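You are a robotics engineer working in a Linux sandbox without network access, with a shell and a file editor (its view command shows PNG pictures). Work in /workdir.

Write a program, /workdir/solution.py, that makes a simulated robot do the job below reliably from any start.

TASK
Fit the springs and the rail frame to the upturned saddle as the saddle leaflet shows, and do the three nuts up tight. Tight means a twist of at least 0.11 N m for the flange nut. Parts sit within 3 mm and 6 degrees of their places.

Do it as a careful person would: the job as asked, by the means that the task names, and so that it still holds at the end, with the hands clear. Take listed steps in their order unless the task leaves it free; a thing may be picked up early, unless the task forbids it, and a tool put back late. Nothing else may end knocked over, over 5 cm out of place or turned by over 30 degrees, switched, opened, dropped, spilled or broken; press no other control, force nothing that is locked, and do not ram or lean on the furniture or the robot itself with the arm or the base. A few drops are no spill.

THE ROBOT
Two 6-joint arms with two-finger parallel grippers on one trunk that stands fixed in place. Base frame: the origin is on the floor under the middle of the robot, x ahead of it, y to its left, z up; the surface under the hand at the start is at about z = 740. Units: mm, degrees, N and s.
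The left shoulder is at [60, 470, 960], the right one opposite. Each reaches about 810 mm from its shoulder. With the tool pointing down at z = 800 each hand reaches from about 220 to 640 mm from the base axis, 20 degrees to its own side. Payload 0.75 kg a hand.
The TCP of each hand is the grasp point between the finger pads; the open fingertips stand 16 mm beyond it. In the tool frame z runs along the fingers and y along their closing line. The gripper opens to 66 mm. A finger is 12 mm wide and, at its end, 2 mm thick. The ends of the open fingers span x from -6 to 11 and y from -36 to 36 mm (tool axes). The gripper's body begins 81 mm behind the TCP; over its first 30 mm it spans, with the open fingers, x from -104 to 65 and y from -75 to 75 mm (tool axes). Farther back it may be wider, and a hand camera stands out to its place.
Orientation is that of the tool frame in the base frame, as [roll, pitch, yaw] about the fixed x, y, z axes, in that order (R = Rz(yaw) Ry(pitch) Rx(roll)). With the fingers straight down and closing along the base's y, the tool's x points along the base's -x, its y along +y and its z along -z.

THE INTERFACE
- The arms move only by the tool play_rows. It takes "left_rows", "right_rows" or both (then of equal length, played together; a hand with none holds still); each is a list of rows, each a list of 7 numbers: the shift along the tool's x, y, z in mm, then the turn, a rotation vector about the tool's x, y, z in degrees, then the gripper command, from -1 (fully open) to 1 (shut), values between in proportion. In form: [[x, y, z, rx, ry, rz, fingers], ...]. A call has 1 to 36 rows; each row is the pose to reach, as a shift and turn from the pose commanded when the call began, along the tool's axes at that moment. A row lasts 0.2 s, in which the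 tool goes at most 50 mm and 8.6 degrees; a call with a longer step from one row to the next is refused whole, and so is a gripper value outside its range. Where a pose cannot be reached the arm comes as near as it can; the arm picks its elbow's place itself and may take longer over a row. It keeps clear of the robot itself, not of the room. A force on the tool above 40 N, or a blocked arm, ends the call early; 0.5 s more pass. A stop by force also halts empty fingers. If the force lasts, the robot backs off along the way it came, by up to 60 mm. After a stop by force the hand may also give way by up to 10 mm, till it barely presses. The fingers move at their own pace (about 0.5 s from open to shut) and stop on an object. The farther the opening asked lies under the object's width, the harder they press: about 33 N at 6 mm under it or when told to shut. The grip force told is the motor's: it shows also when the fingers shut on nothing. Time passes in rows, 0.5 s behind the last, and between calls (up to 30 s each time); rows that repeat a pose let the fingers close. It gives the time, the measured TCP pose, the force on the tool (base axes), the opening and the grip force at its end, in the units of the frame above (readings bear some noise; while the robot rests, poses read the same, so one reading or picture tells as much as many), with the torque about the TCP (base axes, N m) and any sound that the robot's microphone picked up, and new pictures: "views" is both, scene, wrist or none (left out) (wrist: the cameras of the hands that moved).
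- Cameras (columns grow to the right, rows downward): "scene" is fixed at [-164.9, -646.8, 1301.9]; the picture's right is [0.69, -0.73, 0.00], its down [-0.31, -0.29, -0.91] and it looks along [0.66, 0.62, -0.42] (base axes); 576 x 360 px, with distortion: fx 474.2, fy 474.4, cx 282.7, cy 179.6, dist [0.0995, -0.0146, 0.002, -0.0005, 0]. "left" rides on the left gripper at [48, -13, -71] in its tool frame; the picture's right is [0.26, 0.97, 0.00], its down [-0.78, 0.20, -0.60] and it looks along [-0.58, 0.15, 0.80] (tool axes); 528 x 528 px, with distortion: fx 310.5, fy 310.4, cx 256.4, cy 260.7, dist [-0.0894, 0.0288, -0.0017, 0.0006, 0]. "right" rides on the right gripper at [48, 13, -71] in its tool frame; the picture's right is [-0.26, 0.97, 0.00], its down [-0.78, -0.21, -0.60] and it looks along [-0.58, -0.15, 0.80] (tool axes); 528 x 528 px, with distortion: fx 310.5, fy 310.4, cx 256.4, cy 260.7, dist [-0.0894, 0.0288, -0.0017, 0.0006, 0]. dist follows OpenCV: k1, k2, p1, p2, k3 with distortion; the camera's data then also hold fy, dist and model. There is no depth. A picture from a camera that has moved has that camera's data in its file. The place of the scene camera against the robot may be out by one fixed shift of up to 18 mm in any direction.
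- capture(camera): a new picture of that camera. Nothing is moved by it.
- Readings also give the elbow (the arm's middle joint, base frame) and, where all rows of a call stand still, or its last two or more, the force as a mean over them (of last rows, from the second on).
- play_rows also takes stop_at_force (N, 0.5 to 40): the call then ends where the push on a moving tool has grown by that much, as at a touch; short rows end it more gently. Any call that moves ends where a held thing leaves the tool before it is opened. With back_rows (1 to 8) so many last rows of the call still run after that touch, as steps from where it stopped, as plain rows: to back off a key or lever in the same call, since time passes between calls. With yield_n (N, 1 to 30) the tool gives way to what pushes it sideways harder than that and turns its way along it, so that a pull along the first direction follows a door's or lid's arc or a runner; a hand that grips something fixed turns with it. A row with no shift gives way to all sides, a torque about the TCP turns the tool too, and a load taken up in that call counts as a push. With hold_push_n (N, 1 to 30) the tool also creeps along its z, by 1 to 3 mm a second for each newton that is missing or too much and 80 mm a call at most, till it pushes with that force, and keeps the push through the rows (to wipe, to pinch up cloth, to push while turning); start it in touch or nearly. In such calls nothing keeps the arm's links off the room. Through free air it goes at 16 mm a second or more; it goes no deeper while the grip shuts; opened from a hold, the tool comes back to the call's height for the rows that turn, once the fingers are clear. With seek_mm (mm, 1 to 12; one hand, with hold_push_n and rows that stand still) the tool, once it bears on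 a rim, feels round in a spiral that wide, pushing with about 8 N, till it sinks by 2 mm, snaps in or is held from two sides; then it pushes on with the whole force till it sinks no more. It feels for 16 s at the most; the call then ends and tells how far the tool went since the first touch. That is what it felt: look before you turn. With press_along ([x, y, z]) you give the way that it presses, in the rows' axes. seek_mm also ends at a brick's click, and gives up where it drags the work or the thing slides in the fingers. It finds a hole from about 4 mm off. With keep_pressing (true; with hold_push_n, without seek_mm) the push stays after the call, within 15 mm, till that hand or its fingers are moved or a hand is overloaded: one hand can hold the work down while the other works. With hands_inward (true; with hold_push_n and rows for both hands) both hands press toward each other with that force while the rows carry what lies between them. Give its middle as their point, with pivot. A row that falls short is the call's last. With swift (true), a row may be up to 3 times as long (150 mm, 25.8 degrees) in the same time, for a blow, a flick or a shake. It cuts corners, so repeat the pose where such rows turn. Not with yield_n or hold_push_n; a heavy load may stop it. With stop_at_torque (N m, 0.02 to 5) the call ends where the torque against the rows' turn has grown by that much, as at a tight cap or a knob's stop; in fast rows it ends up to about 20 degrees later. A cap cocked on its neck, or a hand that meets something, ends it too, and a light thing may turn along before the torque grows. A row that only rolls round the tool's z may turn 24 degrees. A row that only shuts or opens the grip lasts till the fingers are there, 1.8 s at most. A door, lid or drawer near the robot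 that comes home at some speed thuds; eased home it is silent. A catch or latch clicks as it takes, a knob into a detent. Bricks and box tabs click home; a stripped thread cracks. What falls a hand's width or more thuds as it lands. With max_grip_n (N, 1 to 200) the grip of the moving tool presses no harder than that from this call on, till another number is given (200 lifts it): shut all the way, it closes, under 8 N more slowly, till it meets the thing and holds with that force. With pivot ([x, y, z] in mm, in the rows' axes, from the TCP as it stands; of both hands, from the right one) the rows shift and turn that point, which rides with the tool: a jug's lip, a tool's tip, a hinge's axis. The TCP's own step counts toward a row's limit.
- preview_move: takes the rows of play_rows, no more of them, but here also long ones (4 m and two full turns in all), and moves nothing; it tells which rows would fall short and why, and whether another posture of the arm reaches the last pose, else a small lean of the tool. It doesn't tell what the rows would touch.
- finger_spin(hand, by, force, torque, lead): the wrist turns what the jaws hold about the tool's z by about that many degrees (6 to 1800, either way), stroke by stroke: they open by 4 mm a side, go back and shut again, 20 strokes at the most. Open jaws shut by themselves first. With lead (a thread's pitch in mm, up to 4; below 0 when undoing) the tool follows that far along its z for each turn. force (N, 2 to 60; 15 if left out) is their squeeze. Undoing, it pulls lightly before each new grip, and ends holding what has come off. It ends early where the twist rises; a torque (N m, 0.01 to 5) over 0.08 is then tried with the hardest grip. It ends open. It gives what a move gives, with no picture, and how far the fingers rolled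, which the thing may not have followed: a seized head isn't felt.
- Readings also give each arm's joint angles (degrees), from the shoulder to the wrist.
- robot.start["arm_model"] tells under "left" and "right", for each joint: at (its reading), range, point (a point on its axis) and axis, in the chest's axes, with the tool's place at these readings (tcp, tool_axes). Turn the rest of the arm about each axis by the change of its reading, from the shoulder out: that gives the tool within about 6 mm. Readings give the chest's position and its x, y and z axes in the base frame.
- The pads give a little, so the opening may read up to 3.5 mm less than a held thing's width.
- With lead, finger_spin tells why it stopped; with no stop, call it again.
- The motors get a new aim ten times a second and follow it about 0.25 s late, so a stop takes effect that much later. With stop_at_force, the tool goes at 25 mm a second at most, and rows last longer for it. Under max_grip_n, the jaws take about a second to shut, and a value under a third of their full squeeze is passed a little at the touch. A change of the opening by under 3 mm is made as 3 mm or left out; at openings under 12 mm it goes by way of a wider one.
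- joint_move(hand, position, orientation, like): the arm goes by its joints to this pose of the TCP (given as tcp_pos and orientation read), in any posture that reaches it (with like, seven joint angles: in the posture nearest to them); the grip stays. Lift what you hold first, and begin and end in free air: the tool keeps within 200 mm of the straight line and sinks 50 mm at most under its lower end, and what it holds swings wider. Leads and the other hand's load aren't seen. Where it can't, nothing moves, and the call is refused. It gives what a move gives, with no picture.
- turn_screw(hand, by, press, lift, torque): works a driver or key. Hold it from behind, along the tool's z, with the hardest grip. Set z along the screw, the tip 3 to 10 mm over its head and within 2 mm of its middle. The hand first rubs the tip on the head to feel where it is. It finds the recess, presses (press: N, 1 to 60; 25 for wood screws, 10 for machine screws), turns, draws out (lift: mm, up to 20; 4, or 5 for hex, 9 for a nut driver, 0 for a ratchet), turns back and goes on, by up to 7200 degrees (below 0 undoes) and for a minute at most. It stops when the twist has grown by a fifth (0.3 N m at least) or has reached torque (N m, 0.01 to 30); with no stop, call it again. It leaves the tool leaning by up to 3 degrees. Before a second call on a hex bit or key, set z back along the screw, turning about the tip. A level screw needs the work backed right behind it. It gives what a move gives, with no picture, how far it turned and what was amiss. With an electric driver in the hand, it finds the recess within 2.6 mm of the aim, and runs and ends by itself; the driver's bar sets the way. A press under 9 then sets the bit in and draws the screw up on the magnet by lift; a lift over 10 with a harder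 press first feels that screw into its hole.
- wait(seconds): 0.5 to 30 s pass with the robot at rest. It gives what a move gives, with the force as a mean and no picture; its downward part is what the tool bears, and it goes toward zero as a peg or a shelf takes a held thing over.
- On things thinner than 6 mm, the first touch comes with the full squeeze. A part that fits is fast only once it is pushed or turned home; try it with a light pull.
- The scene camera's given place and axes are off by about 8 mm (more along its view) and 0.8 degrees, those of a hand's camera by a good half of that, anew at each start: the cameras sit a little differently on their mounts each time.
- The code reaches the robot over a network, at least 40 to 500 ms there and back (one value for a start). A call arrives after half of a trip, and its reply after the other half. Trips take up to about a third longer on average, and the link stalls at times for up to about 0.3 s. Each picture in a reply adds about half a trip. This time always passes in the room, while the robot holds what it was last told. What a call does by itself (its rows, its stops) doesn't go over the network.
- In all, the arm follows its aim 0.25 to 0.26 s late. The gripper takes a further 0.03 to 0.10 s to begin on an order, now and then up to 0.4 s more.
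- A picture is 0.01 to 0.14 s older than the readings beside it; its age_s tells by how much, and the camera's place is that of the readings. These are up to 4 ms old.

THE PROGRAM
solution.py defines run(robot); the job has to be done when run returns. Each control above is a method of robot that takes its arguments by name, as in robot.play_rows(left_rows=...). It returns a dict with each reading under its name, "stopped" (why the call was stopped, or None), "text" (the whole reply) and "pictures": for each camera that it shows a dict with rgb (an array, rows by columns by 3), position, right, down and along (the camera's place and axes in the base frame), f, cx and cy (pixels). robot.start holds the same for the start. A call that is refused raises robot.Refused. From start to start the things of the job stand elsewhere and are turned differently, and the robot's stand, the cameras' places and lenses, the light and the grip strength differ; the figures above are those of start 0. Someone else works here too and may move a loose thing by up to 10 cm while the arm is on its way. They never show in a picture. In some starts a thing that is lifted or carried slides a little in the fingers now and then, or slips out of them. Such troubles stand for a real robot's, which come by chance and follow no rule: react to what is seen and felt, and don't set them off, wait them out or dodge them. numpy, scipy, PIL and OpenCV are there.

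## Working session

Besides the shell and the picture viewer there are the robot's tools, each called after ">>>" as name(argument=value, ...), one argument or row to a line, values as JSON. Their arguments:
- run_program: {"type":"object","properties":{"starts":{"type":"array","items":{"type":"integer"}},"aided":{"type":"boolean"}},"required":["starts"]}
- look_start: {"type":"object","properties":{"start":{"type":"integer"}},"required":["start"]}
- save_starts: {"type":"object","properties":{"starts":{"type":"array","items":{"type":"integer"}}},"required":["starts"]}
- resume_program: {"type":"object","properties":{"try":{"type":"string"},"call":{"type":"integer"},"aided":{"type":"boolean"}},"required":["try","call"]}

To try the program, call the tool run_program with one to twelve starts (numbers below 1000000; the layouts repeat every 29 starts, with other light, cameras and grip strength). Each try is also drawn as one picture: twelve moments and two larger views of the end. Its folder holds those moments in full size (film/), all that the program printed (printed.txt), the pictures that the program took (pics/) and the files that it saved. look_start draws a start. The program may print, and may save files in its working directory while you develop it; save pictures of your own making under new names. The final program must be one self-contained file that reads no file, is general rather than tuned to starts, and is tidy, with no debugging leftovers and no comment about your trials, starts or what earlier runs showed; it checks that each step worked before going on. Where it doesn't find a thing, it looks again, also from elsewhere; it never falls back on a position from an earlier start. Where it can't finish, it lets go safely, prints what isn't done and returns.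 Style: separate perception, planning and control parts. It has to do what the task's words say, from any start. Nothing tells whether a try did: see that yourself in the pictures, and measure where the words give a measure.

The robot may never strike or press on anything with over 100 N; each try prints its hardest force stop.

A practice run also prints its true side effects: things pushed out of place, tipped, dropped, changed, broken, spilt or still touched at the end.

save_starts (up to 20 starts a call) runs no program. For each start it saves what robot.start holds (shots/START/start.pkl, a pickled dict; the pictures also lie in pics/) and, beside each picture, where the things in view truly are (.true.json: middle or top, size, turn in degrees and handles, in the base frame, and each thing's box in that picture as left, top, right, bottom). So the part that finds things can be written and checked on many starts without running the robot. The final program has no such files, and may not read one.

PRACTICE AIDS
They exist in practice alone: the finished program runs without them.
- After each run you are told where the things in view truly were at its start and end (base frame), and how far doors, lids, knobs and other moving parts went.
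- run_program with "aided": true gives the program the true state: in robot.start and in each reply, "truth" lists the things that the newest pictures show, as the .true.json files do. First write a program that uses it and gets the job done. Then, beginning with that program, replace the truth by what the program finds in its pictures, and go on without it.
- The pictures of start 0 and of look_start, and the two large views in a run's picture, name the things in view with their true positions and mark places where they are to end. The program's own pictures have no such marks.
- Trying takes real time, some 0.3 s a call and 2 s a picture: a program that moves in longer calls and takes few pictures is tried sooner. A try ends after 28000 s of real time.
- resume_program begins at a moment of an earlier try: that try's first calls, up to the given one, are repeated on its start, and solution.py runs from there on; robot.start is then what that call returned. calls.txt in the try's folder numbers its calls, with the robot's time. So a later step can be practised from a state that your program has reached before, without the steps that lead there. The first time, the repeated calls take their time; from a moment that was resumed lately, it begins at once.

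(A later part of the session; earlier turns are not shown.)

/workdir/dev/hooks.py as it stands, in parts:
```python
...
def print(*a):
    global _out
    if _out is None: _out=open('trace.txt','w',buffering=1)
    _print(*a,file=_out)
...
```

>>> run_program(
  starts=[291,260,299,300,301,302,303,304,305,306,307,308],
)

```text
start 291: the program ran to its end; ended at 1155 s after 392 calls; force stops 0; side effects: none; picture: runs/054_start291/film.png
truly, at the start (base frame, mm): spring cup middle [385.0, 100.0, 761.0], turned -90.0 degrees; spring cup middle [385.0, 240.0, 757.0], turned -90.0 degrees; large coil spring middle [307.0, -73.0, 770.0], turned -26.0 degrees; spring cup middle [460.0, 100.0, 761.0], turned -90.0 degrees; spring cup middle [460.0, 240.0, 757.0], turned -90.0 degrees; large coil spring middle [499.0, 168.0, 779.0], turned 99.0 degrees; small nose spring middle [308.0, 179.0, 760.0], turned 61.0 degrees; rail frame middle [365.0, -362.0, 763.0], turned -75.0 degrees; cross brace middle [550.0, 195.0, 760.0], turned -90.0 degrees; flange nut middle [555.0, -267.0, 762.0], turned -90.0 degrees; flange nut middle [555.0, -329.0, 762.0], turned -90.0 degrees; flange nut middle [555.0, -391.0, 762.0], turned -90.0 degrees; saddle top middle [455.0, -85.0, 805.0], turned -90.0 degrees; saddle board middle [480.0, -90.0, 764.0], turned -90.0 degrees
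truly, at the end (base frame, mm): spring cup middle [512.0, -10.0, 776.0], turned -119.0 degrees; spring cup middle [392.0, -10.0, 833.0], turned -166.0 degrees; large coil spring middle [511.0, -10.0, 805.0], turned -44.0 degrees; spring cup middle [512.0, -10.0, 833.0], turned -46.0 degrees; small nose spring middle [452.0, -180.0, 792.0], turned -18.0 degrees; rail frame middle [452.0, -96.0, 837.0], turned -90.0 degrees; cross brace middle [451.0, -9.0, 843.0], turned 0.0 degrees; flange nut middle [452.0, -180.0, 821.0], turned -87.0 degrees; saddle board middle [479.0, -91.0, 764.0], turned -90.0 degrees; saddle top middle [452.0, -85.0, 805.0], turned -90.0 degrees
The flange nut on the far stud is tight: the twist reads 0.26 N m.
The flange nut on the near stud is tight: the twist reads 0.25 N m.
The flange nut on the nose stud is tight: the twist reads 0.29 N m.
The saddle is assembled and its three nuts are tight.

start 260: the program ran to its end; ended at 1183 s after 439 calls; force stops 0; side effects: none; picture: runs/054_start260/film.png
truly, at the start (base frame, mm): spring cup middle [385.0, 100.0, 761.0], turned -90.0 degrees; spring cup middle [385.0, 240.0, 757.0], turned -90.0 degrees; large coil spring middle [307.0, 289.0, 774.0], turned 74.0 degrees; spring cup middle [460.0, 100.0, 761.0], turned -90.0 degrees; spring cup middle [460.0, 240.0, 757.0], turned -90.0 degrees; large coil spring middle [601.0, 124.0, 779.0], turned 167.0 degrees; small nose spring middle [332.0, 188.0, 769.0], turned -75.0 degrees; rail frame middle [411.0, -353.0, 764.0], turned -176.0 degrees; cross brace middle [550.0, 195.0, 760.0], turned -90.0 degrees; flange nut middle [555.0, -267.0, 762.0], turned -90.0 degrees; flange nut middle [555.0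, -329.0, 762.0], turned -90.0 degrees; flange nut middle [555.0, -391.0, 762.0], turned -90.0 degrees; saddle top middle [455.0, -85.0, 805.0], turned -90.0 degrees; saddle board middle [480.0, -90.0, 764.0], turned -90.0 degrees
truly, at the end (base frame, mm): spring cup middle [511.0, -10.0, 776.0], turned -119.0 degrees; spring cup middle [392.0, -10.0, 833.0], turned -165.0 degrees; spring cup middle [511.0, -10.0, 833.0], turned -155.0 degrees; large coil spring middle [511.0, -9.0, 805.0], turned 137.0 degrees; small nose spring middle [452.0, -179.0, 792.0], turned -65.0 degrees; rail frame middle [451.0, -95.0, 837.0], turned -90.0 degrees; cross brace middle [451.0, -9.0, 843.0], turned 0.0 degrees; flange nut middle [452.0, -180.0, 821.0], turned -98.0 degrees; saddle board middle [479.0, -91.0, 764.0], turned -90.0 degrees; saddle top middle [452.0, -85.0, 805.0], turned -90.0 degrees
The flange nut on the far stud is tight: the twist reads 0.23 N m.
The flange nut on the near stud is tight: the twist reads 0.30 N m.
The flange nut on the nose stud is tight: the twist reads 0.26 N m.
The saddle is assembled and its three nuts are tight.

start 299: the program ran to its end; ended at 1225 s after 411 calls; force stops 0; side effects: none; picture: runs/054_start299/film.png
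truly, at the start (base frame, mm): spring cup middle [385.0, 100.0, 761.0], turned -90.0 degrees; spring cup middle [385.0, 240.0, 757.0], turned -90.0 degrees; large coil spring middle [304.0, -136.0, 770.0], turned 164.0 degrees; spring cup middle [460.0, 100.0, 761.0], turned -90.0 degrees; spring cup middle [460.0, 240.0, 757.0], turned -90.0 degrees; large coil spring middle [309.0, 207.0, 770.0], turned 24.0 degrees; small nose spring middle [308.0, 37.0, 760.0], turned 124.0 degrees; rail frame middle [440.0, -341.0, 782.0], turned -90.0 degrees; cross brace middle [550.0, 195.0, 760.0], turned -90.0 degrees; flange nut middle [555.0, -267.0, 762.0], turned -90.0 degrees; flange nut middle [555.0, -329.0, 762.0], turned -90.0 degrees; flange nut middle [555.0, -391.0, 762.0], turned -90.0 degrees; saddle top middle [455.0, -85.0, 805.0], turned -90.0 degrees; saddle board middle [480.0, -90.0, 764.0], turned -90.0 degrees
truly, at the end (base frame, mm): spring cup middle [512.0, -9.0, 776.0], turned -120.0 degrees; spring cup middle [392.0, -9.0, 833.0], turned -166.0 degrees; large coil spring middle [511.0, -9.0, 805.0], turned -152.0 degrees; spring cup middle [392.0, -9.0, 776.0], turned -76.0 degrees; spring cup middle [512.0, -9.0, 833.0], turned -153.0 degrees; large coil spring middle [392.0, -8.0, 805.0], turned -35.0 degrees; small nose spring middle [452.0, -178.0, 792.0], turned 100.0 degrees; rail frame middle [452.0, -94.0, 837.0], turned -90.0 degrees; cross brace middle [452.0, -8.0, 843.0], turned 0.0 degrees; flange nut middle [453.0, -179.0, 821.0], turned -110.0 degrees; flange nut middle [392.0, -9.0, 851.0], turned -143.0 degrees; saddle board middle [479.0, -90.0, 764.0], turned -90.0 degrees; saddle top middle [452.0, -84.0, 805.0],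 turned -90.0 degrees
The flange nut on the far stud is tight: the twist reads 0.28 N m.
The flange nut on the near stud is tight: the twist reads 0.29 N m.
The flange nut on the nose stud is tight: the twist reads 0.27 N m.
The saddle is assembled and its three nuts are tight.

start 300: the program ran to its end; ended at 1170 s after 359 calls; force stops 0; side effects: none; picture: runs/054_start300/film.png
truly, at the start (base frame, mm): spring cup middle [335.0, 150.0, 761.0], turned -90.0 degrees; spring cup middle [335.0, 290.0, 757.0], turned -90.0 degrees; large coil spring middle [365.0, 218.0, 779.0], turned 46.0 degrees; spring cup middle [410.0, 150.0, 761.0], turned -90.0 degrees; spring cup middle [410.0, 290.0, 757.0], turned -90.0 degrees; large coil spring middle [295.0, 353.0, 770.0], turned 177.0 degrees; small nose spring middle [557.0, -102.0, 769.0], turned -159.0 degrees; rail frame middle [358.0, -346.0, 761.0], turned 36.0 degrees; cross brace middle [500.0, 245.0, 760.0], turned -90.0 degrees; flange nut middle [505.0, -217.0, 762.0], turned -90.0 degrees; flange nut middle [505.0, -279.0, 762.0], turned -90.0 degrees; flange nut middle [505.0, -341.0, 762.0], turned -90.0 degrees; saddle top middle [405.0, -35.0, 805.0], turned -90.0 degrees; saddle board middle [430.0, -40.0, 764.0], turned -90.0 degrees
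truly, at the end (base frame, mm): spring cup middle [344.0, 42.0, 776.0], turned -3.0 degrees; spring cup middle [344.0, 43.0, 833.0], turned -120.0 degrees; large coil spring middle [343.0, 43.0, 805.0], turned 147.0 degrees; small nose spring middle [402.0, -128.0, 792.0], turned -149.0 degrees; rail frame middle [403.0, -44.0, 837.0], turned -91.0 degrees; cross brace middle [404.0, 42.0, 843.0], turned -1.0 degrees; flange nut middle [402.0, -128.0, 821.0], turned 139.0 degrees; flange nut middle [344.0, 43.0, 851.0], turned -150.0 degrees; cage nut middle [540.0, -565.0, 761.0], turned -90.0 degrees; dust shield middle [605.0, -565.0, 759.0], turned -90.0 degrees; saddle leaflet middle [700.0, -315.0, 873.0], turned -90.0 degrees; saddle board middle [429.0, -39.0, 764.0], turned -90.0 degrees
The flange nut on the far stud is tight: the twist reads 0.29 N m.
The flange nut on the near stud is tight: the twist reads 0.27 N m.
The flange nut on the nose stud is tight: the twist reads 0.29 N m.
The saddle is assembled and its three nuts are tight.

start 301: the program ran to its end; ended at 1019 s after 351 calls; force stops 0; side effects: none; picture: runs/054_start301/film.png
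truly, at the start (base frame, mm): spring cup middle [385.0, 200.0, 761.0], turned -90.0 degrees; spring cup middle [385.0, 340.0, 757.0], turned -90.0 degrees; large coil spring middle [600.0, 357.0, 779.0], turned 4.0 degrees; spring cup middle [460.0, 200.0, 761.0], turned -90.0 degrees; spring cup middle [460.0, 340.0, 757.0], turned -90.0 degrees; large coil spring middle [460.0, 270.0, 779.0], turned -90.0 degrees; small nose spring middle [600.0, 156.0, 769.0], turned 172.0 degrees; rail frame middle [440.0, -241.0, 782.0], turned -90.0 degrees; cross brace middle [550.0, 295.0, 760.0], turned -90.0 degrees; flange nut middle [555.0, -167.0, 762.0], turned -90.0 degrees; flange nut middle [555.0, -229.0, 762.0], turned -90.0 degrees; flange nut middle [555.0, -291.0, 762.0], turned -90.0 degrees; saddle top middle [455.0, 15.0, 805.0], turned -90.0 degrees; saddle board middle [480.0, 10.0, 764.0], turned -90.0 degrees
truly, at the end (base frame, mm): spring cup middle [395.0, 92.0, 776.0], turned -77.0 degrees; spring cup middle [515.0, 89.0, 833.0], turned -47.0 degrees; large coil spring middle [514.0, 90.0, 805.0], turned -26.0 degrees; spring cup middle [515.0, 90.0, 776.0], turned 11.0 degrees; spring cup middle [395.0, 93.0, 833.0], turned -92.0 degrees; large coil spring middle [395.0, 93.0, 805.0], turned -106.0 degrees; rail frame middle [453.0, 6.0, 837.0], turned -91.0 degrees; cross brace middle [455.0, 92.0, 843.0], turned -1.0 degrees; flange nut middle [515.0, 90.0, 851.0], turned 153.0 degrees; flange nut middle [395.0, 92.0, 851.0], turned -82.0 degrees; cage nut middle [590.0, -515.0, 761.0], turned -90.0 degrees; saddle top middle [453.0, 16.0, 805.0], turned -91.0 degrees; dust shield middle [655.0, -515.0, 759.0], turned -90.0 degrees
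The flange nut on the far stud is tight: the twist reads 0.28 N m.
The flange nut on the near stud is tight: the twist reads 0.25 N m.
The flange nut on the nose stud is tight: the twist reads 0.30 N m.
The saddle is assembled and its three nuts are tight.

start 302: the program ran to its end; ended at 1218 s after 352 calls; force stops 0; side effects: none; picture: runs/054_start302/film.png
truly, at the start (base frame, mm): spring cup middle [335.0, 150.0, 761.0], turned -90.0 degrees; spring cup middle [335.0, 290.0, 757.0], turned -90.0 degrees; large coil spring middle [258.0, 125.0, 770.0], turned 134.0 degrees; spring cup middle [410.0, 150.0, 761.0], turned -90.0 degrees; spring cup middle [410.0, 290.0, 757.0], turned -90.0 degrees; large coil spring middle [566.0, 22.0, 779.0], turned -142.0 degrees; small nose spring middle [563.0, 247.0, 769.0], turned 158.0 degrees; rail frame middle [344.0, -305.0, 764.0], turned -78.0 degrees; cross brace middle [500.0, 245.0, 760.0], turned -90.0 degrees; flange nut middle [505.0, -217.0, 762.0], turned -90.0 degrees; flange nut middle [505.0, -279.0, 762.0], turned -90.0 degrees; flange nut middle [505.0, -341.0, 762.0], turned -90.0 degrees; saddle top middle [405.0, -35.0, 805.0], turned -90.0 degrees; saddle board middle [430.0, -40.0, 764.0], turned -90.0 degrees
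truly, at the end (base frame, mm): spring cup middle [344.0, 42.0, 776.0], turned -91.0 degrees; large coil spring middle [463.0, 41.0, 805.0], turned 164.0 degrees; spring cup middle [464.0, 40.0, 776.0], turned -76.0 degrees; spring cup middle [344.0, 42.0, 833.0], turned -121.0 degrees; large coil spring middle [343.0, 42.0, 805.0], turned -112.0 degrees; small nose spring middle [402.0, -128.0, 792.0], turned 79.0 degrees; rail frame middle [403.0, -44.0, 837.0], turned -91.0 degrees; cross brace middle [404.0, 42.0, 843.0], turned -1.0 degrees; flange nut middle [402.0, -129.0, 821.0], turned -78.0 degrees; flange nut middle [464.0, 40.0, 851.0], turned -106.0 degrees; flange nut middle [344.0, 42.0, 851.0], turned -138.0 degrees; dust shield middle [605.0, -565.0, 759.0], turned -90.0 degrees; saddle leaflet middle [700.0, -315.0, 873.0], turned -90.0 degrees; saddle board middle [429.0, -40.0, 764.0], turned -90.0 degrees
Setback: the flange nut is not held rightly.
The flange nut on the far stud is tight: the twist reads 0.30 N m.
The flange nut on the near stud is tight: the twist reads 0.30 N m.
The flange nut on the nose stud is tight: the twist reads 0.27 N m.
The saddle is assembled and its three nuts are tight.

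start 303: the program ran to its end; ended at 1180 s after 395 calls; force stops 0; side effects: none; picture: runs/054_start303/film.png
truly, at the start (base frame, mm): spring cup middle [385.0, 100.0, 761.0], turned -90.0 degrees; spring cup middle [385.0, 240.0, 757.0], turned -90.0 degrees; large coil spring middle [302.0, 151.0, 770.0], turned -178.0 degrees; spring cup middle [460.0, 100.0, 761.0], turned -90.0 degrees; spring cup middle [460.0, 240.0, 757.0], turned -90.0 degrees; large coil spring middle [305.0, 278.0, 770.0], turned -43.0 degrees; small nose spring middle [612.0, -69.0, 769.0], turned -145.0 degrees; rail frame middle [405.0, -420.0, 761.0], turned 78.0 degrees; cross brace middle [550.0, 195.0, 760.0], turned -90.0 degrees; flange nut middle [555.0, -267.0, 762.0], turned -90.0 degrees; flange nut middle [555.0, -329.0, 762.0], turned -90.0 degrees; flange nut middle [555.0, -391.0, 762.0], turned -90.0 degrees; saddle top middle [455.0, -85.0, 805.0], turned -90.0 degrees; saddle board middle [480.0, -90.0, 764.0], turned -90.0 degrees
truly, at the end (base frame, mm): spring cup middle [512.0, -10.0, 776.0], turned -119.0 degrees; spring cup middle [392.0, -10.0, 833.0], turned -165.0 degrees; large coil spring middle [511.0, -10.0, 805.0], turned 152.0 degrees; spring cup middle [392.0, -10.0, 776.0], turned -76.0 degrees; spring cup middle [512.0, -10.0, 833.0], turned -166.0 degrees; large coil spring middle [393.0, -10.0, 805.0], turned -133.0 degrees; small nose spring middle [452.0, -179.0, 792.0], turned -103.0 degrees; rail frame middle [452.0, -95.0, 837.0], turned -90.0 degrees; cross brace middle [452.0, -9.0, 843.0], turned 0.0 degrees; flange nut middle [453.0, -180.0, 821.0], turned -116.0 degrees; flange nut middle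 [392.0, -10.0, 851.0], turned 58.0 degrees; saddle board middle [479.0, -90.0, 764.0], turned -90.0 degrees; saddle top middle [453.0, -85.0, 805.0], turned -90.0 degrees; cage nut middle [590.0, -615.0, 761.0], turned -90.0 degrees
Setback: the flange nut on the nose stud is not seen in its place.
The flange nut on the far stud is tight: the twist reads 0.27 N m.
The flange nut on the near stud is tight: the twist reads 0.29 N m.
The flange nut on the nose stud is tight: the twist reads 0.35 N m.
The saddle is assembled and its three nuts are tight.

start 304: the program ran to its end; ended at 1105 s after 336 calls; force stops 0; side effects: none; picture: runs/054_start304/film.png
truly, at the start (base frame, mm): spring cup middle [335.0, 50.0, 761.0], turned -90.0 degrees; spring cup middle [335.0, 190.0, 757.0], turned -90.0 degrees; large coil spring middle [394.0, 253.0, 770.0], turned -91.0 degrees; spring cup middle [410.0, 50.0, 761.0], turned -90.0 degrees; spring cup middle [410.0, 190.0, 757.0], turned -90.0 degrees; large coil spring middle [464.0, 251.0, 770.0], turned 81.0 degrees; small nose spring middle [274.0, 258.0, 760.0], turned -121.0 degrees; rail frame middle [365.0, -443.0, 764.0], turned -6.0 degrees; cross brace middle [500.0, 145.0, 760.0], turned -90.0 degrees; flange nut middle [505.0, -317.0, 762.0], turned -90.0 degrees; flange nut middle [505.0, -379.0, 762.0], turned -90.0 degrees; flange nut middle [505.0, -441.0, 762.0], turned -90.0 degrees; saddle top middle [405.0, -135.0, 805.0], turned -90.0 degrees; saddle board middle [430.0, -140.0, 764.0], turned -90.0 degrees; orange t-shirt middle [737.0, -84.0, 766.0], its own corners (two of the hem, then the upper outer ends) [[714.0, -29.0, 746.0], [761.0, -55.0, 742.0],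 [703.0, -94.0, 741.0], [883.0, -83.0, 747.0]], the middle of its top edge [775.0, -124.0, 742.0], 20% lying open; saddle leaflet middle [700.0, -415.0, 873.0], turned -90.0 degrees
truly, at the end (base frame, mm): spring cup middle [463.0, -60.0, 776.0], turned -121.0 degrees; spring cup middle [343.0, -59.0, 833.0], turned -45.0 degrees; large coil spring middle [343.0, -60.0, 805.0], turned -60.0 degrees; spring cup middle [462.0, -60.0, 833.0], turned -45.0 degrees; large coil spring middle [463.0, -59.0, 805.0], turned 125.0 degrees; small nose spring middle [403.0, -230.0, 792.0], turned -143.0 degrees; rail frame middle [403.0, -145.0, 837.0], turned -90.0 degrees; cross brace middle [402.0, -59.0, 843.0], turned 0.0 degrees; flange nut middle [403.0, -229.0, 821.0], turned -105.0 degrees; flange nut middle [463.0, -59.0, 851.0], turned 55.0 degrees; saddle board middle [429.0, -140.0, 764.0], turned -90.0 degrees; saddle top middle [403.0, -135.0, 805.0], turned -90.0 degrees; saddle leaflet middle [700.0, -415.0, 873.0], turned -90.0 degrees
The flange nut on the far stud is tight: the twist reads 0.32 N m.
The flange nut on the near stud is tight: the twist reads 0.32 N m.
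The flange nut on the nose stud is tight: the twist reads 0.30 N m.
The saddle is assembled and its three nuts are tight.

start 305: the program ran to its end; ended at 1205 s after 349 calls; force stops 0; side effects: none; picture: runs/054_start305/film.png
truly, at the start (base frame, mm): spring cup middle [385.0, 200.0, 761.0], turned -90.0 degrees; spring cup middle [385.0, 340.0, 757.0], turned -90.0 degrees; large coil spring middle [305.0, 354.0, 770.0], turned -154.0 degrees; spring cup middle [460.0, 200.0, 761.0], turned -90.0 degrees; spring cup middle [460.0, 340.0, 757.0], turned -90.0 degrees; large coil spring middle [396.0, 407.0, 770.0], turned 119.0 degrees; small nose spring middle [593.0, 99.0, 769.0], turned -2.0 degrees; rail frame middle [440.0, -241.0, 782.0], turned -90.0 degrees; cross brace middle [550.0, 295.0, 760.0], turned -90.0 degrees; flange nut middle [555.0, -167.0, 762.0], turned -90.0 degrees; flange nut middle [555.0, -229.0, 762.0], turned -90.0 degrees; flange nut middle [555.0, -291.0, 762.0], turned -90.0 degrees; saddle top middle [455.0, 15.0, 805.0], turned -90.0 degrees; saddle board middle [480.0, 10.0, 764.0], turned -90.0 degrees
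truly, at the end (base frame, mm): spring cup middle [394.0, 91.0, 776.0], turned -74.0 degrees; spring cup middle [514.0, 89.0, 833.0], turned 165.0 degrees; large coil spring middle [394.0, 92.0, 805.0], turned -169.0 degrees; spring cup middle [514.0, 89.0, 776.0], turned 0.0 degrees; spring cup middle [394.0, 91.0, 833.0], turned -120.0 degrees; large coil spring middle [514.0, 90.0, 805.0], turned 15.0 degrees; rail frame middle [453.0, 4.0, 837.0], turned -91.0 degrees; cross brace middle [454.0, 91.0, 843.0], turned -1.0 degrees; flange nut middle [515.0, 89.0, 851.0], turned 156.0 degrees; flange nut middle [451.0, -80.0, 821.0], turned -96.0 degrees; flange nut middle [395.0, 92.0, 851.0], turned -141.0 degrees; cage nut middle [590.0, -515.0, 761.0], turned -90.0 degrees; saddle top middle [453.0, 15.0, 805.0], turned -91.0 degrees; dust shield middle [655.0, -515.0, 759.0], turned -90.0 degrees
The flange nut on the far stud is tight: the twist reads 0.28 N m.
The flange nut on the near stud is tight: the twist reads 0.30 N m.
The flange nut on the nose stud is tight: the twist reads 0.26 N m.
The saddle is assembled and its three nuts are tight.

start 306: the program ran to its end; ended at 1413 s after 425 calls; force stops 0; side effects: none; picture: runs/054_start306/film.png
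truly, at the start (base frame, mm): spring cup middle [335.0, 50.0, 761.0], turned -90.0 degrees; spring cup middle [335.0, 190.0, 757.0], turned -90.0 degrees; large coil spring middle [279.0, 254.0, 774.0], turned -86.0 degrees; spring cup middle [410.0, 50.0, 761.0], turned -90.0 degrees; spring cup middle [410.0, 190.0, 757.0], turned -90.0 degrees; large coil spring middle [253.0, -92.0, 770.0], turned -54.0 degrees; small nose spring middle [259.0, 123.0, 760.0], turned -41.0 degrees; rail frame middle [357.0, -483.0, 763.0], turned -12.0 degrees; cross brace middle [500.0, 145.0, 760.0], turned -90.0 degrees; flange nut middle [505.0, -317.0, 762.0], turned -90.0 degrees; flange nut middle [505.0, -379.0, 762.0], turned -90.0 degrees; flange nut middle [505.0, -441.0, 762.0], turned -90.0 degrees; saddle top middle [405.0, -135.0, 805.0], turned -90.0 degrees; saddle board middle [430.0, -140.0, 764.0], turned -90.0 degrees
truly, at the end (base frame, mm): spring cup middle [343.0, -62.0, 833.0], turned -45.0 degrees; large coil spring middle [343.0, -63.0, 805.0], turned 121.0 degrees; spring cup middle [343.0, -62.0, 776.0], turned 0.0 degrees; spring cup middle [463.0, -63.0, 833.0], turned -165.0 degrees; large coil spring middle [463.0, -63.0, 805.0], turned -62.0 degrees; small nose spring middle [403.0, -233.0, 792.0], turned -31.0 degrees; rail frame middle [403.0, -148.0, 837.0], turned -90.0 degrees; cross brace middle [403.0, -62.0, 843.0], turned 180.0 degrees; flange nut middle [403.0, -232.0, 821.0], turned -93.0 degrees; flange nut middle [343.0, -62.0, 851.0], turned 174.0 degrees; flange nut middle [463.0, -63.0, 851.0], turned -150.0 degrees; saddle board middle [429.0, -141.0, 764.0], turned -90.0 degrees; saddle top middle [403.0, -138.0,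 805.0], turned -90.0 degrees; saddle leaflet middle [700.0, -415.0, 873.0], turned -90.0 degrees; cage nut middle [540.0, -665.0, 761.0], turned -90.0 degrees
Setback: the right arm was stopped on its way (stopped in row 7 (right hand): the held thing left the tool; the commanded pose is now the measured one).
Setback: the left arm was stopped on its way (stopped in row 8 (left hand): the held thing left the tool; the commanded pose is now the measured one).
The flange nut on the far stud is tight: the twist reads 0.30 N m.
The flange nut on the near stud is tight: the twist reads 0.27 N m.
The flange nut on the nose stud is tight: the twist reads 0.29 N m.
The saddle is assembled and its three nuts are tight.

start 307: the program ran to its end; ended at 1224 s after 377 calls; force stops 0; side effects: none; picture: runs/054_start307/film.png
truly, at the start (base frame, mm): spring cup middle [385.0, 200.0, 761.0], turned -90.0 degrees; spring cup middle [385.0, 340.0, 757.0], turned -90.0 degrees; large coil spring middle [308.0, 56.0, 774.0], turned 111.0 degrees; spring cup middle [460.0, 200.0, 761.0], turned -90.0 degrees; spring cup middle [460.0, 340.0, 757.0], turned -90.0 degrees; large coil spring middle [495.0, 269.0, 779.0], turned 116.0 degrees; small nose spring middle [620.0, 119.0, 769.0], turned 7.0 degrees; rail frame middle [418.0, -267.0, 769.0], turned -70.0 degrees; cross brace middle [550.0, 295.0, 760.0], turned -90.0 degrees; flange nut middle [555.0, -167.0, 762.0], turned -90.0 degrees; flange nut middle [555.0, -229.0, 762.0], turned -90.0 degrees; flange nut middle [555.0, -291.0, 762.0], turned -90.0 degrees; saddle top middle [455.0, 15.0, 805.0], turned -90.0 degrees; saddle board middle [480.0, 10.0, 764.0], turned -90.0 degrees
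truly, at the end (base frame, mm): spring cup middle [393.0, 92.0, 776.0], turned -91.0 degrees; spring cup middle [513.0, 90.0, 833.0], turned 180.0 degrees; large coil spring middle [392.0, 92.0, 805.0], turned 109.0 degrees; spring cup middle [513.0, 91.0, 776.0], turned -66.0 degrees; spring cup middle [393.0, 92.0, 833.0], turned -120.0 degrees; large coil spring middle [513.0, 90.0, 805.0], turned 86.0 degrees; small nose spring middle [451.0, -78.0, 792.0], turned -16.0 degrees; rail frame middle [452.0, 5.0, 837.0], turned -91.0 degrees; cross brace middle [453.0, 92.0, 843.0], turned -1.0 degrees; flange nut middle [452.0, -79.0, 821.0], turned -112.0 degrees; flange nut middle [394.0, 92.0, 851.0], turned -99.0 degrees; cage nut middle [590.0, -515.0, 761.0], turned -90.0 degrees; saddle top middle [453.0, 16.0, 805.0], turned -91.0 degrees; dust shield middle [655.0, -515.0, 759.0], turned -90.0 degrees
Setback: the left arm was stopped on its way (stopped in row 6 (left hand): the held thing left the tool; the commanded pose is now the measured one).
The flange nut on the far stud is tight: the twist reads 0.36 N m.
The flange nut on the near stud is tight: the twist reads 0.33 N m.
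The flange nut on the nose stud is tight: the twist reads 0.28 N m.
The saddle is assembled and its three nuts are tight.

start 308: the program ran to its end; ended at 1100 s after 358 calls; force stops 0; side effects: none; picture: runs/054_start308/film.png
truly, at the start (base frame, mm): spring cup middle [335.0, 50.0, 761.0], turned -90.0 degrees; spring cup middle [335.0, 190.0, 757.0], turned -90.0 degrees; large coil spring middle [545.0, -72.0, 779.0], turned -36.0 degrees; spring cup middle [410.0, 50.0, 761.0], turned -90.0 degrees; spring cup middle [410.0, 190.0, 757.0], turned -90.0 degrees; large coil spring middle [255.0, 64.0, 774.0], turned -41.0 degrees; small nose spring middle [290.0, 253.0, 760.0], turned -49.0 degrees; rail frame middle [362.0, -431.0, 763.0], turned -30.0 degrees; cross brace middle [500.0, 145.0, 760.0], turned -90.0 degrees; flange nut middle [505.0, -317.0, 762.0], turned -90.0 degrees; flange nut middle [505.0, -379.0, 762.0], turned -90.0 degrees; flange nut middle [505.0, -441.0, 762.0], turned -90.0 degrees; saddle top middle [405.0, -135.0, 805.0], turned -90.0 degrees; saddle board middle [430.0, -140.0, 764.0], turned -90.0 degrees
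truly, at the end (base frame, mm): spring cup middle [462.0, -59.0, 776.0], turned -136.0 degrees; spring cup middle [342.0, -59.0, 833.0], turned -165.0 degrees; large coil spring middle [342.0, -59.0, 805.0], turned -19.0 degrees; spring cup middle [342.0, -59.0, 776.0], turned -74.0 degrees; spring cup middle [462.0, -59.0, 833.0], turned -150.0 degrees; large coil spring middle [462.0, -59.0, 805.0], turned -130.0 degrees; small nose spring middle [404.0, -229.0, 792.0], turned -77.0 degrees; rail frame middle [403.0, -144.0, 837.0], turned -90.0 degrees; cross brace middle [402.0, -58.0, 843.0], turned 0.0 degrees; flange nut middle [403.0, -229.0, 821.0], turned -119.0 degrees; flange nut middle [462.0, -59.0, 851.0], turned 146.0 degrees; flange nut middle [342.0, -59.0, 851.0], turned -117.0 degrees; saddle board middle [430.0, -140.0, 764.0], turned -90.0 degrees; saddle top middle [403.0, -134.0, 805.0], turned -90.0 degrees; saddle leaflet middle [700.0, -415.0, 873.0], turned -90.0 degrees
The flange nut on the far stud is tight: the twist reads 0.29 N m.
The flange nut on the near stud is tight: the twist reads 0.26 N m.
The flange nut on the nose stud is tight: the twist reads 0.33 N m.
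The saddle is assembled and its three nuts are tight.
```

```bash
cd /workdir && cat dev/nutsheet.py && python3 dev/nutsheet.py 054; python3 -c "
from PIL import Image; print(Image.open('/workdir/tmp/a.png').size)"
```

```text
# nutsheet.py RUN : the picture after each nut's tightening (long gap in the numbers), cropped
import sys, glob, cv2, numpy as np
rows=[]
for d in sorted(glob.glob(f'/workdir/runs/{sys.argv[1]}_start*')):
    ps=sorted(glob.glob(d+'/pics/*.png')); ns=[int(p.split('/')[-1][:3]) for p in ps]
    last={}
    jm=[int(l.split()[0]) for l in open(d+'/calls.txt') if 'joint_move' in l]
    gaps=sorted([(ns[i]-ns[i-1],i) for i in range(1,len(ns)) if ns[i]>ns[-1]-135],reverse=True)
    pick=sorted([i for g,i in gaps if i!=len(ns)-1][:2]+[len(ns)-1])
    for i in pick:
        im=cv2.imread(ps[i])[60:360,110:410].copy(); im=cv2.resize(im,(250,250),interpolation=cv2.INTER_AREA)
        cv2.putText(im,d[-3:]+' '+ps[i].split('/')[-1][:5],(4,18),0,0.55,(0,255,255),2); rows.append(im)
while len(rows)%6: rows.append(np.zeros_like(rows[0]))
cv2.imwrite('/workdir/tmp/a.png',np.vstack([np.hstack(rows[i:i+6]) for i in range(0,len(rows),6)]))
(1500, 1500)
```

View /workdir/tmp/a.png

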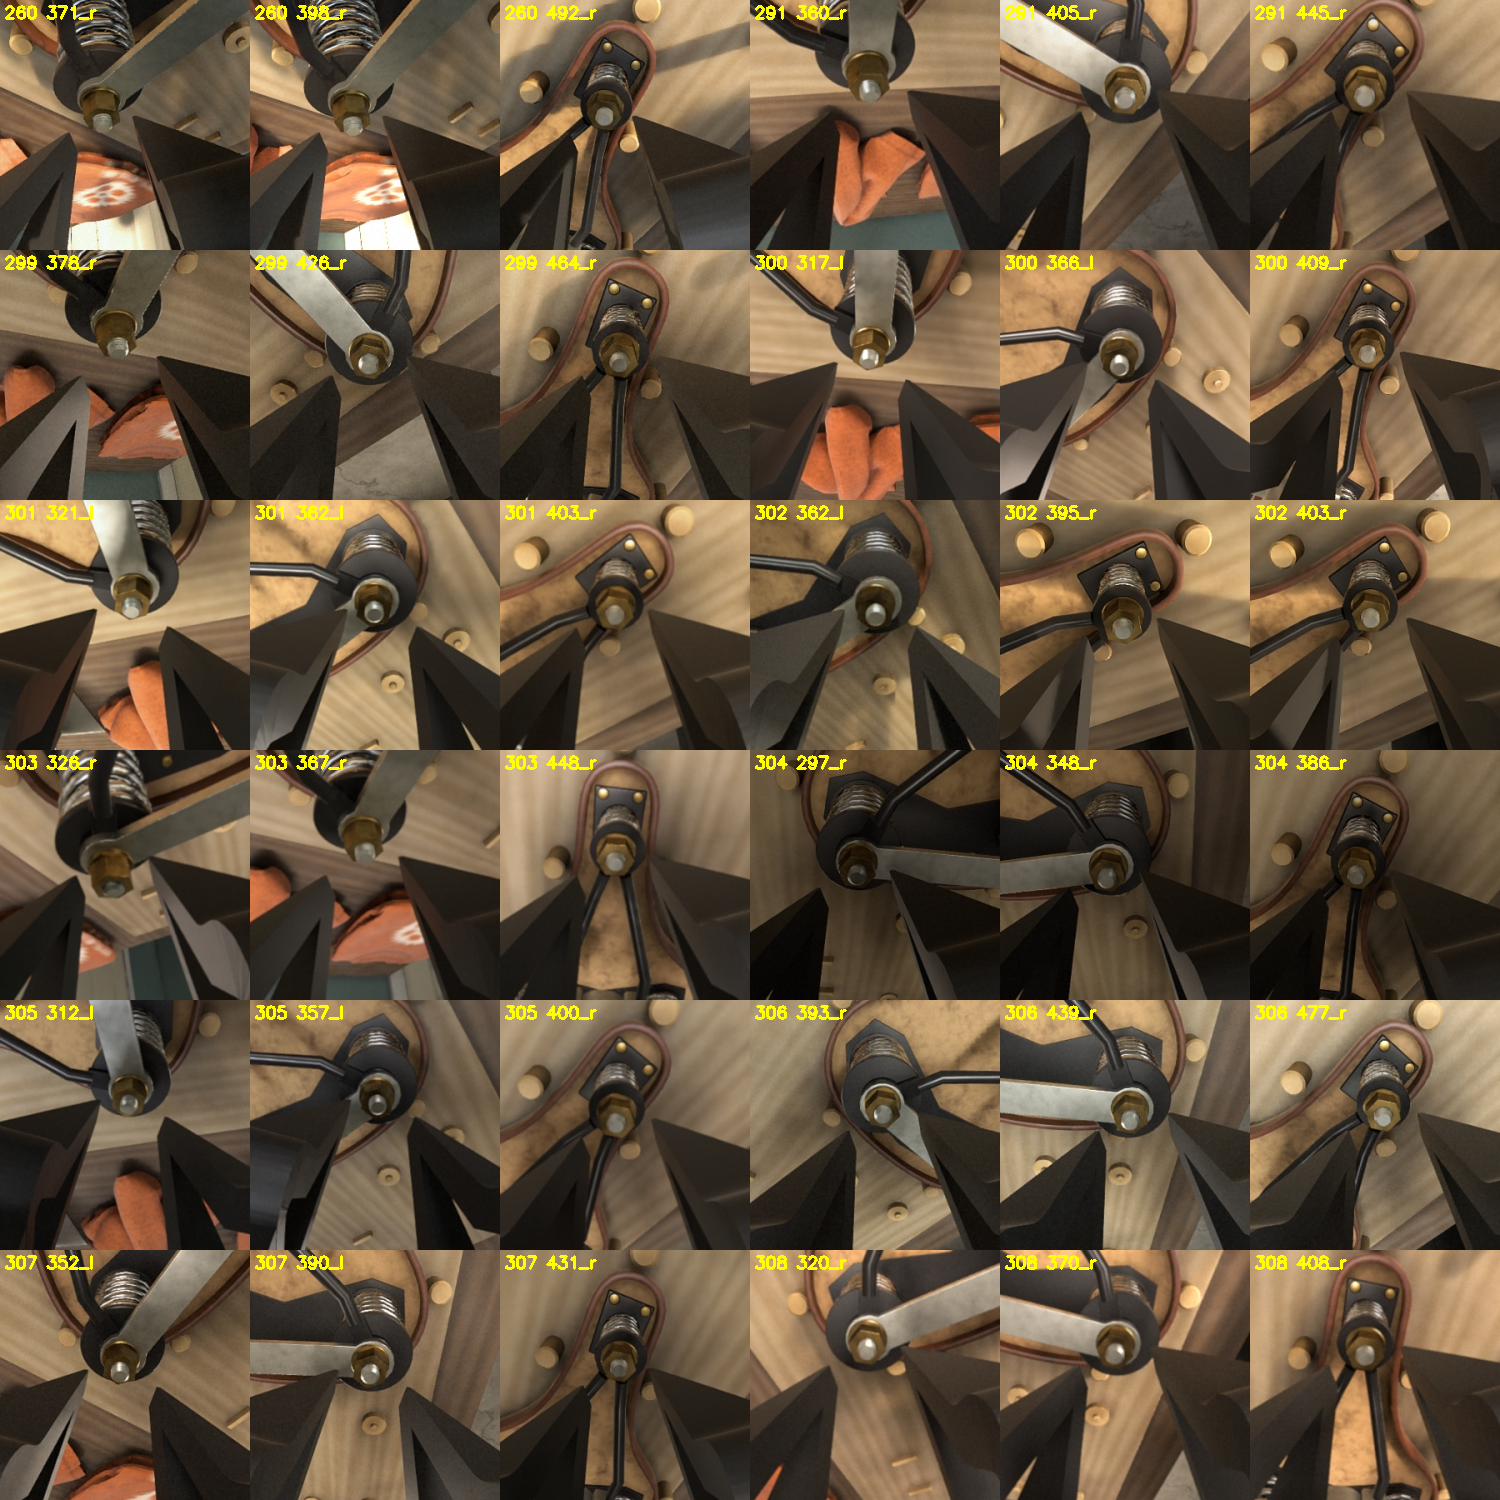

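```bash
cd /workdir && head -5 runs/054_start306/calls.txt; for s in 302 306 307; do echo == $s; grep -n -i "left the tool\|thud\|stopped" runs/054_start$s/calls.txt | cut -c1-200 | head -12; done; ls runs/054_start260/pics | grep png | tail -32 | tr '\n' ' '; cat dev/picsheet.py
```

```text
1 1.6 s joint_move
2 3.5 s joint_move
3 4.6 s play_rows
4 8.3 s play_rows
5 11.7 s play_rows
== 302
== 306
== 307
355_right.png 371_right.png 384_right.png 398_right.png 409_right.png 411_right.png 414_right.png 417_right.png 420_right.png 422_right.png 424_right.png 426_right.png 428_right.png 431_right.png 433_right.png 435_right.png 437_right.png 446_right.png 453_right.png 455_right.png 458_right.png 460_right.png 462_right.png 465_right.png 467_right.png 469_right.png 471_right.png 473_right.png 475_right.png 478_right.png 484_right.png 492_right.png # picsheet.py RUN first last [cols] [size] [out] [crop]
import sys, glob, cv2, numpy as np
run, a, b = sys.argv[1], int(sys.argv[2]), int(sys.argv[3]); cols = int(sys.argv[4]) if len(sys.argv)>4 else 5; size=int(sys.argv[5]) if len(sys.argv)>5 else 300
ims=[]; num=lambda p:int(p.split('/')[-1].split('_')[0])
for p in sorted(glob.glob(f'/workdir/runs/{run}/pics/*.png'),key=num):
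    n=p.split('/')[-1]
    if a<=num(p)<=b:
        im=cv2.imread(p)
        if len(sys.argv)>7: x,y,w=map(int,sys.argv[7].split(',')); im=im[y:y+w,x:x+w]
        im=cv2.resize(im,(size,size),interpolation=cv2.INTER_AREA); cv2.putText(im,n[:n.index('_')+2],(4,18),0,0.6,(0,255,255),2); ims.append(im)
while len(ims)%cols: ims.append(np.zeros_like(ims[0]))
cv2.imwrite(sys.argv[6] if len(sys.argv)>6 else '/workdir/tmp/a.png',np.vstack([np.hstack(ims[i:i+cols]) for i in range(0,len(ims),cols)]))
```

View /workdir/runs/054_start306/film.png

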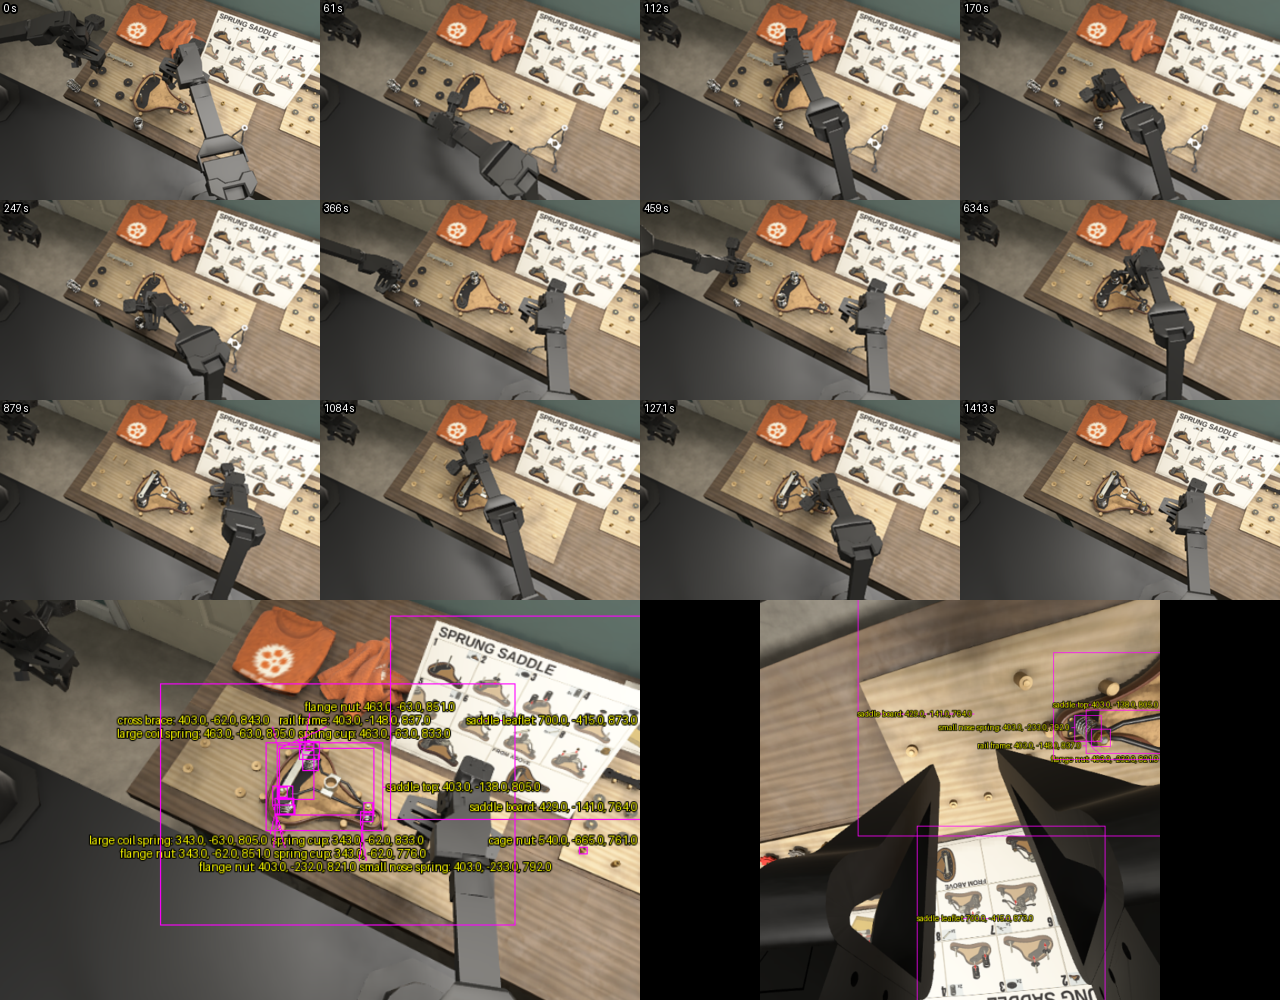

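```bash
cd /workdir && python3 dev/picsheet.py 054_start260 435 446 3 400 tmp/a.png 110,60,300; cmp solution.py old/solution_054.py && echo same; grep -n -i "open(\|pickle\|truth\|trial\|start [0-9]\|debug\|TODO" solution.py; sed -n 1,32p solution.py
```

```text
same
"""Fits the cups, springs, rail frame and cross brace to an upturned saddle and tightens its three nuts.

Perception fits the outlines of known shapes to the edges in the hand cameras' pictures. That places the
parts, and also the hands, whose motor readings are several millimetres out.
Planning chooses the arm, the grip and the way for each part, by way of a rest on the board if need be.
Control carries out each move and checks it; after a setback the job looks again and retries the step.
"""

import copy
import itertools
from collections import namedtuple
from functools import cached_property

import cv2
import numpy as np
from scipy.interpolate import CubicSpline
from scipy.linalg import block_diag
from scipy.spatial import ConvexHull
from scipy.spatial.transform import Rotation


# ======================================================================================
# Geometry (mm and degrees; a pose is a 4 x 4 matrix)
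# ======================================================================================

X_AXIS, Y_AXIS, Z_AXIS = np.eye(3)


def unit(v):
    v = np.asarray(v, float)
    return v / np.maximum(np.linalg.norm(v, axis=-1, keepdims=True), 1e-9)
```

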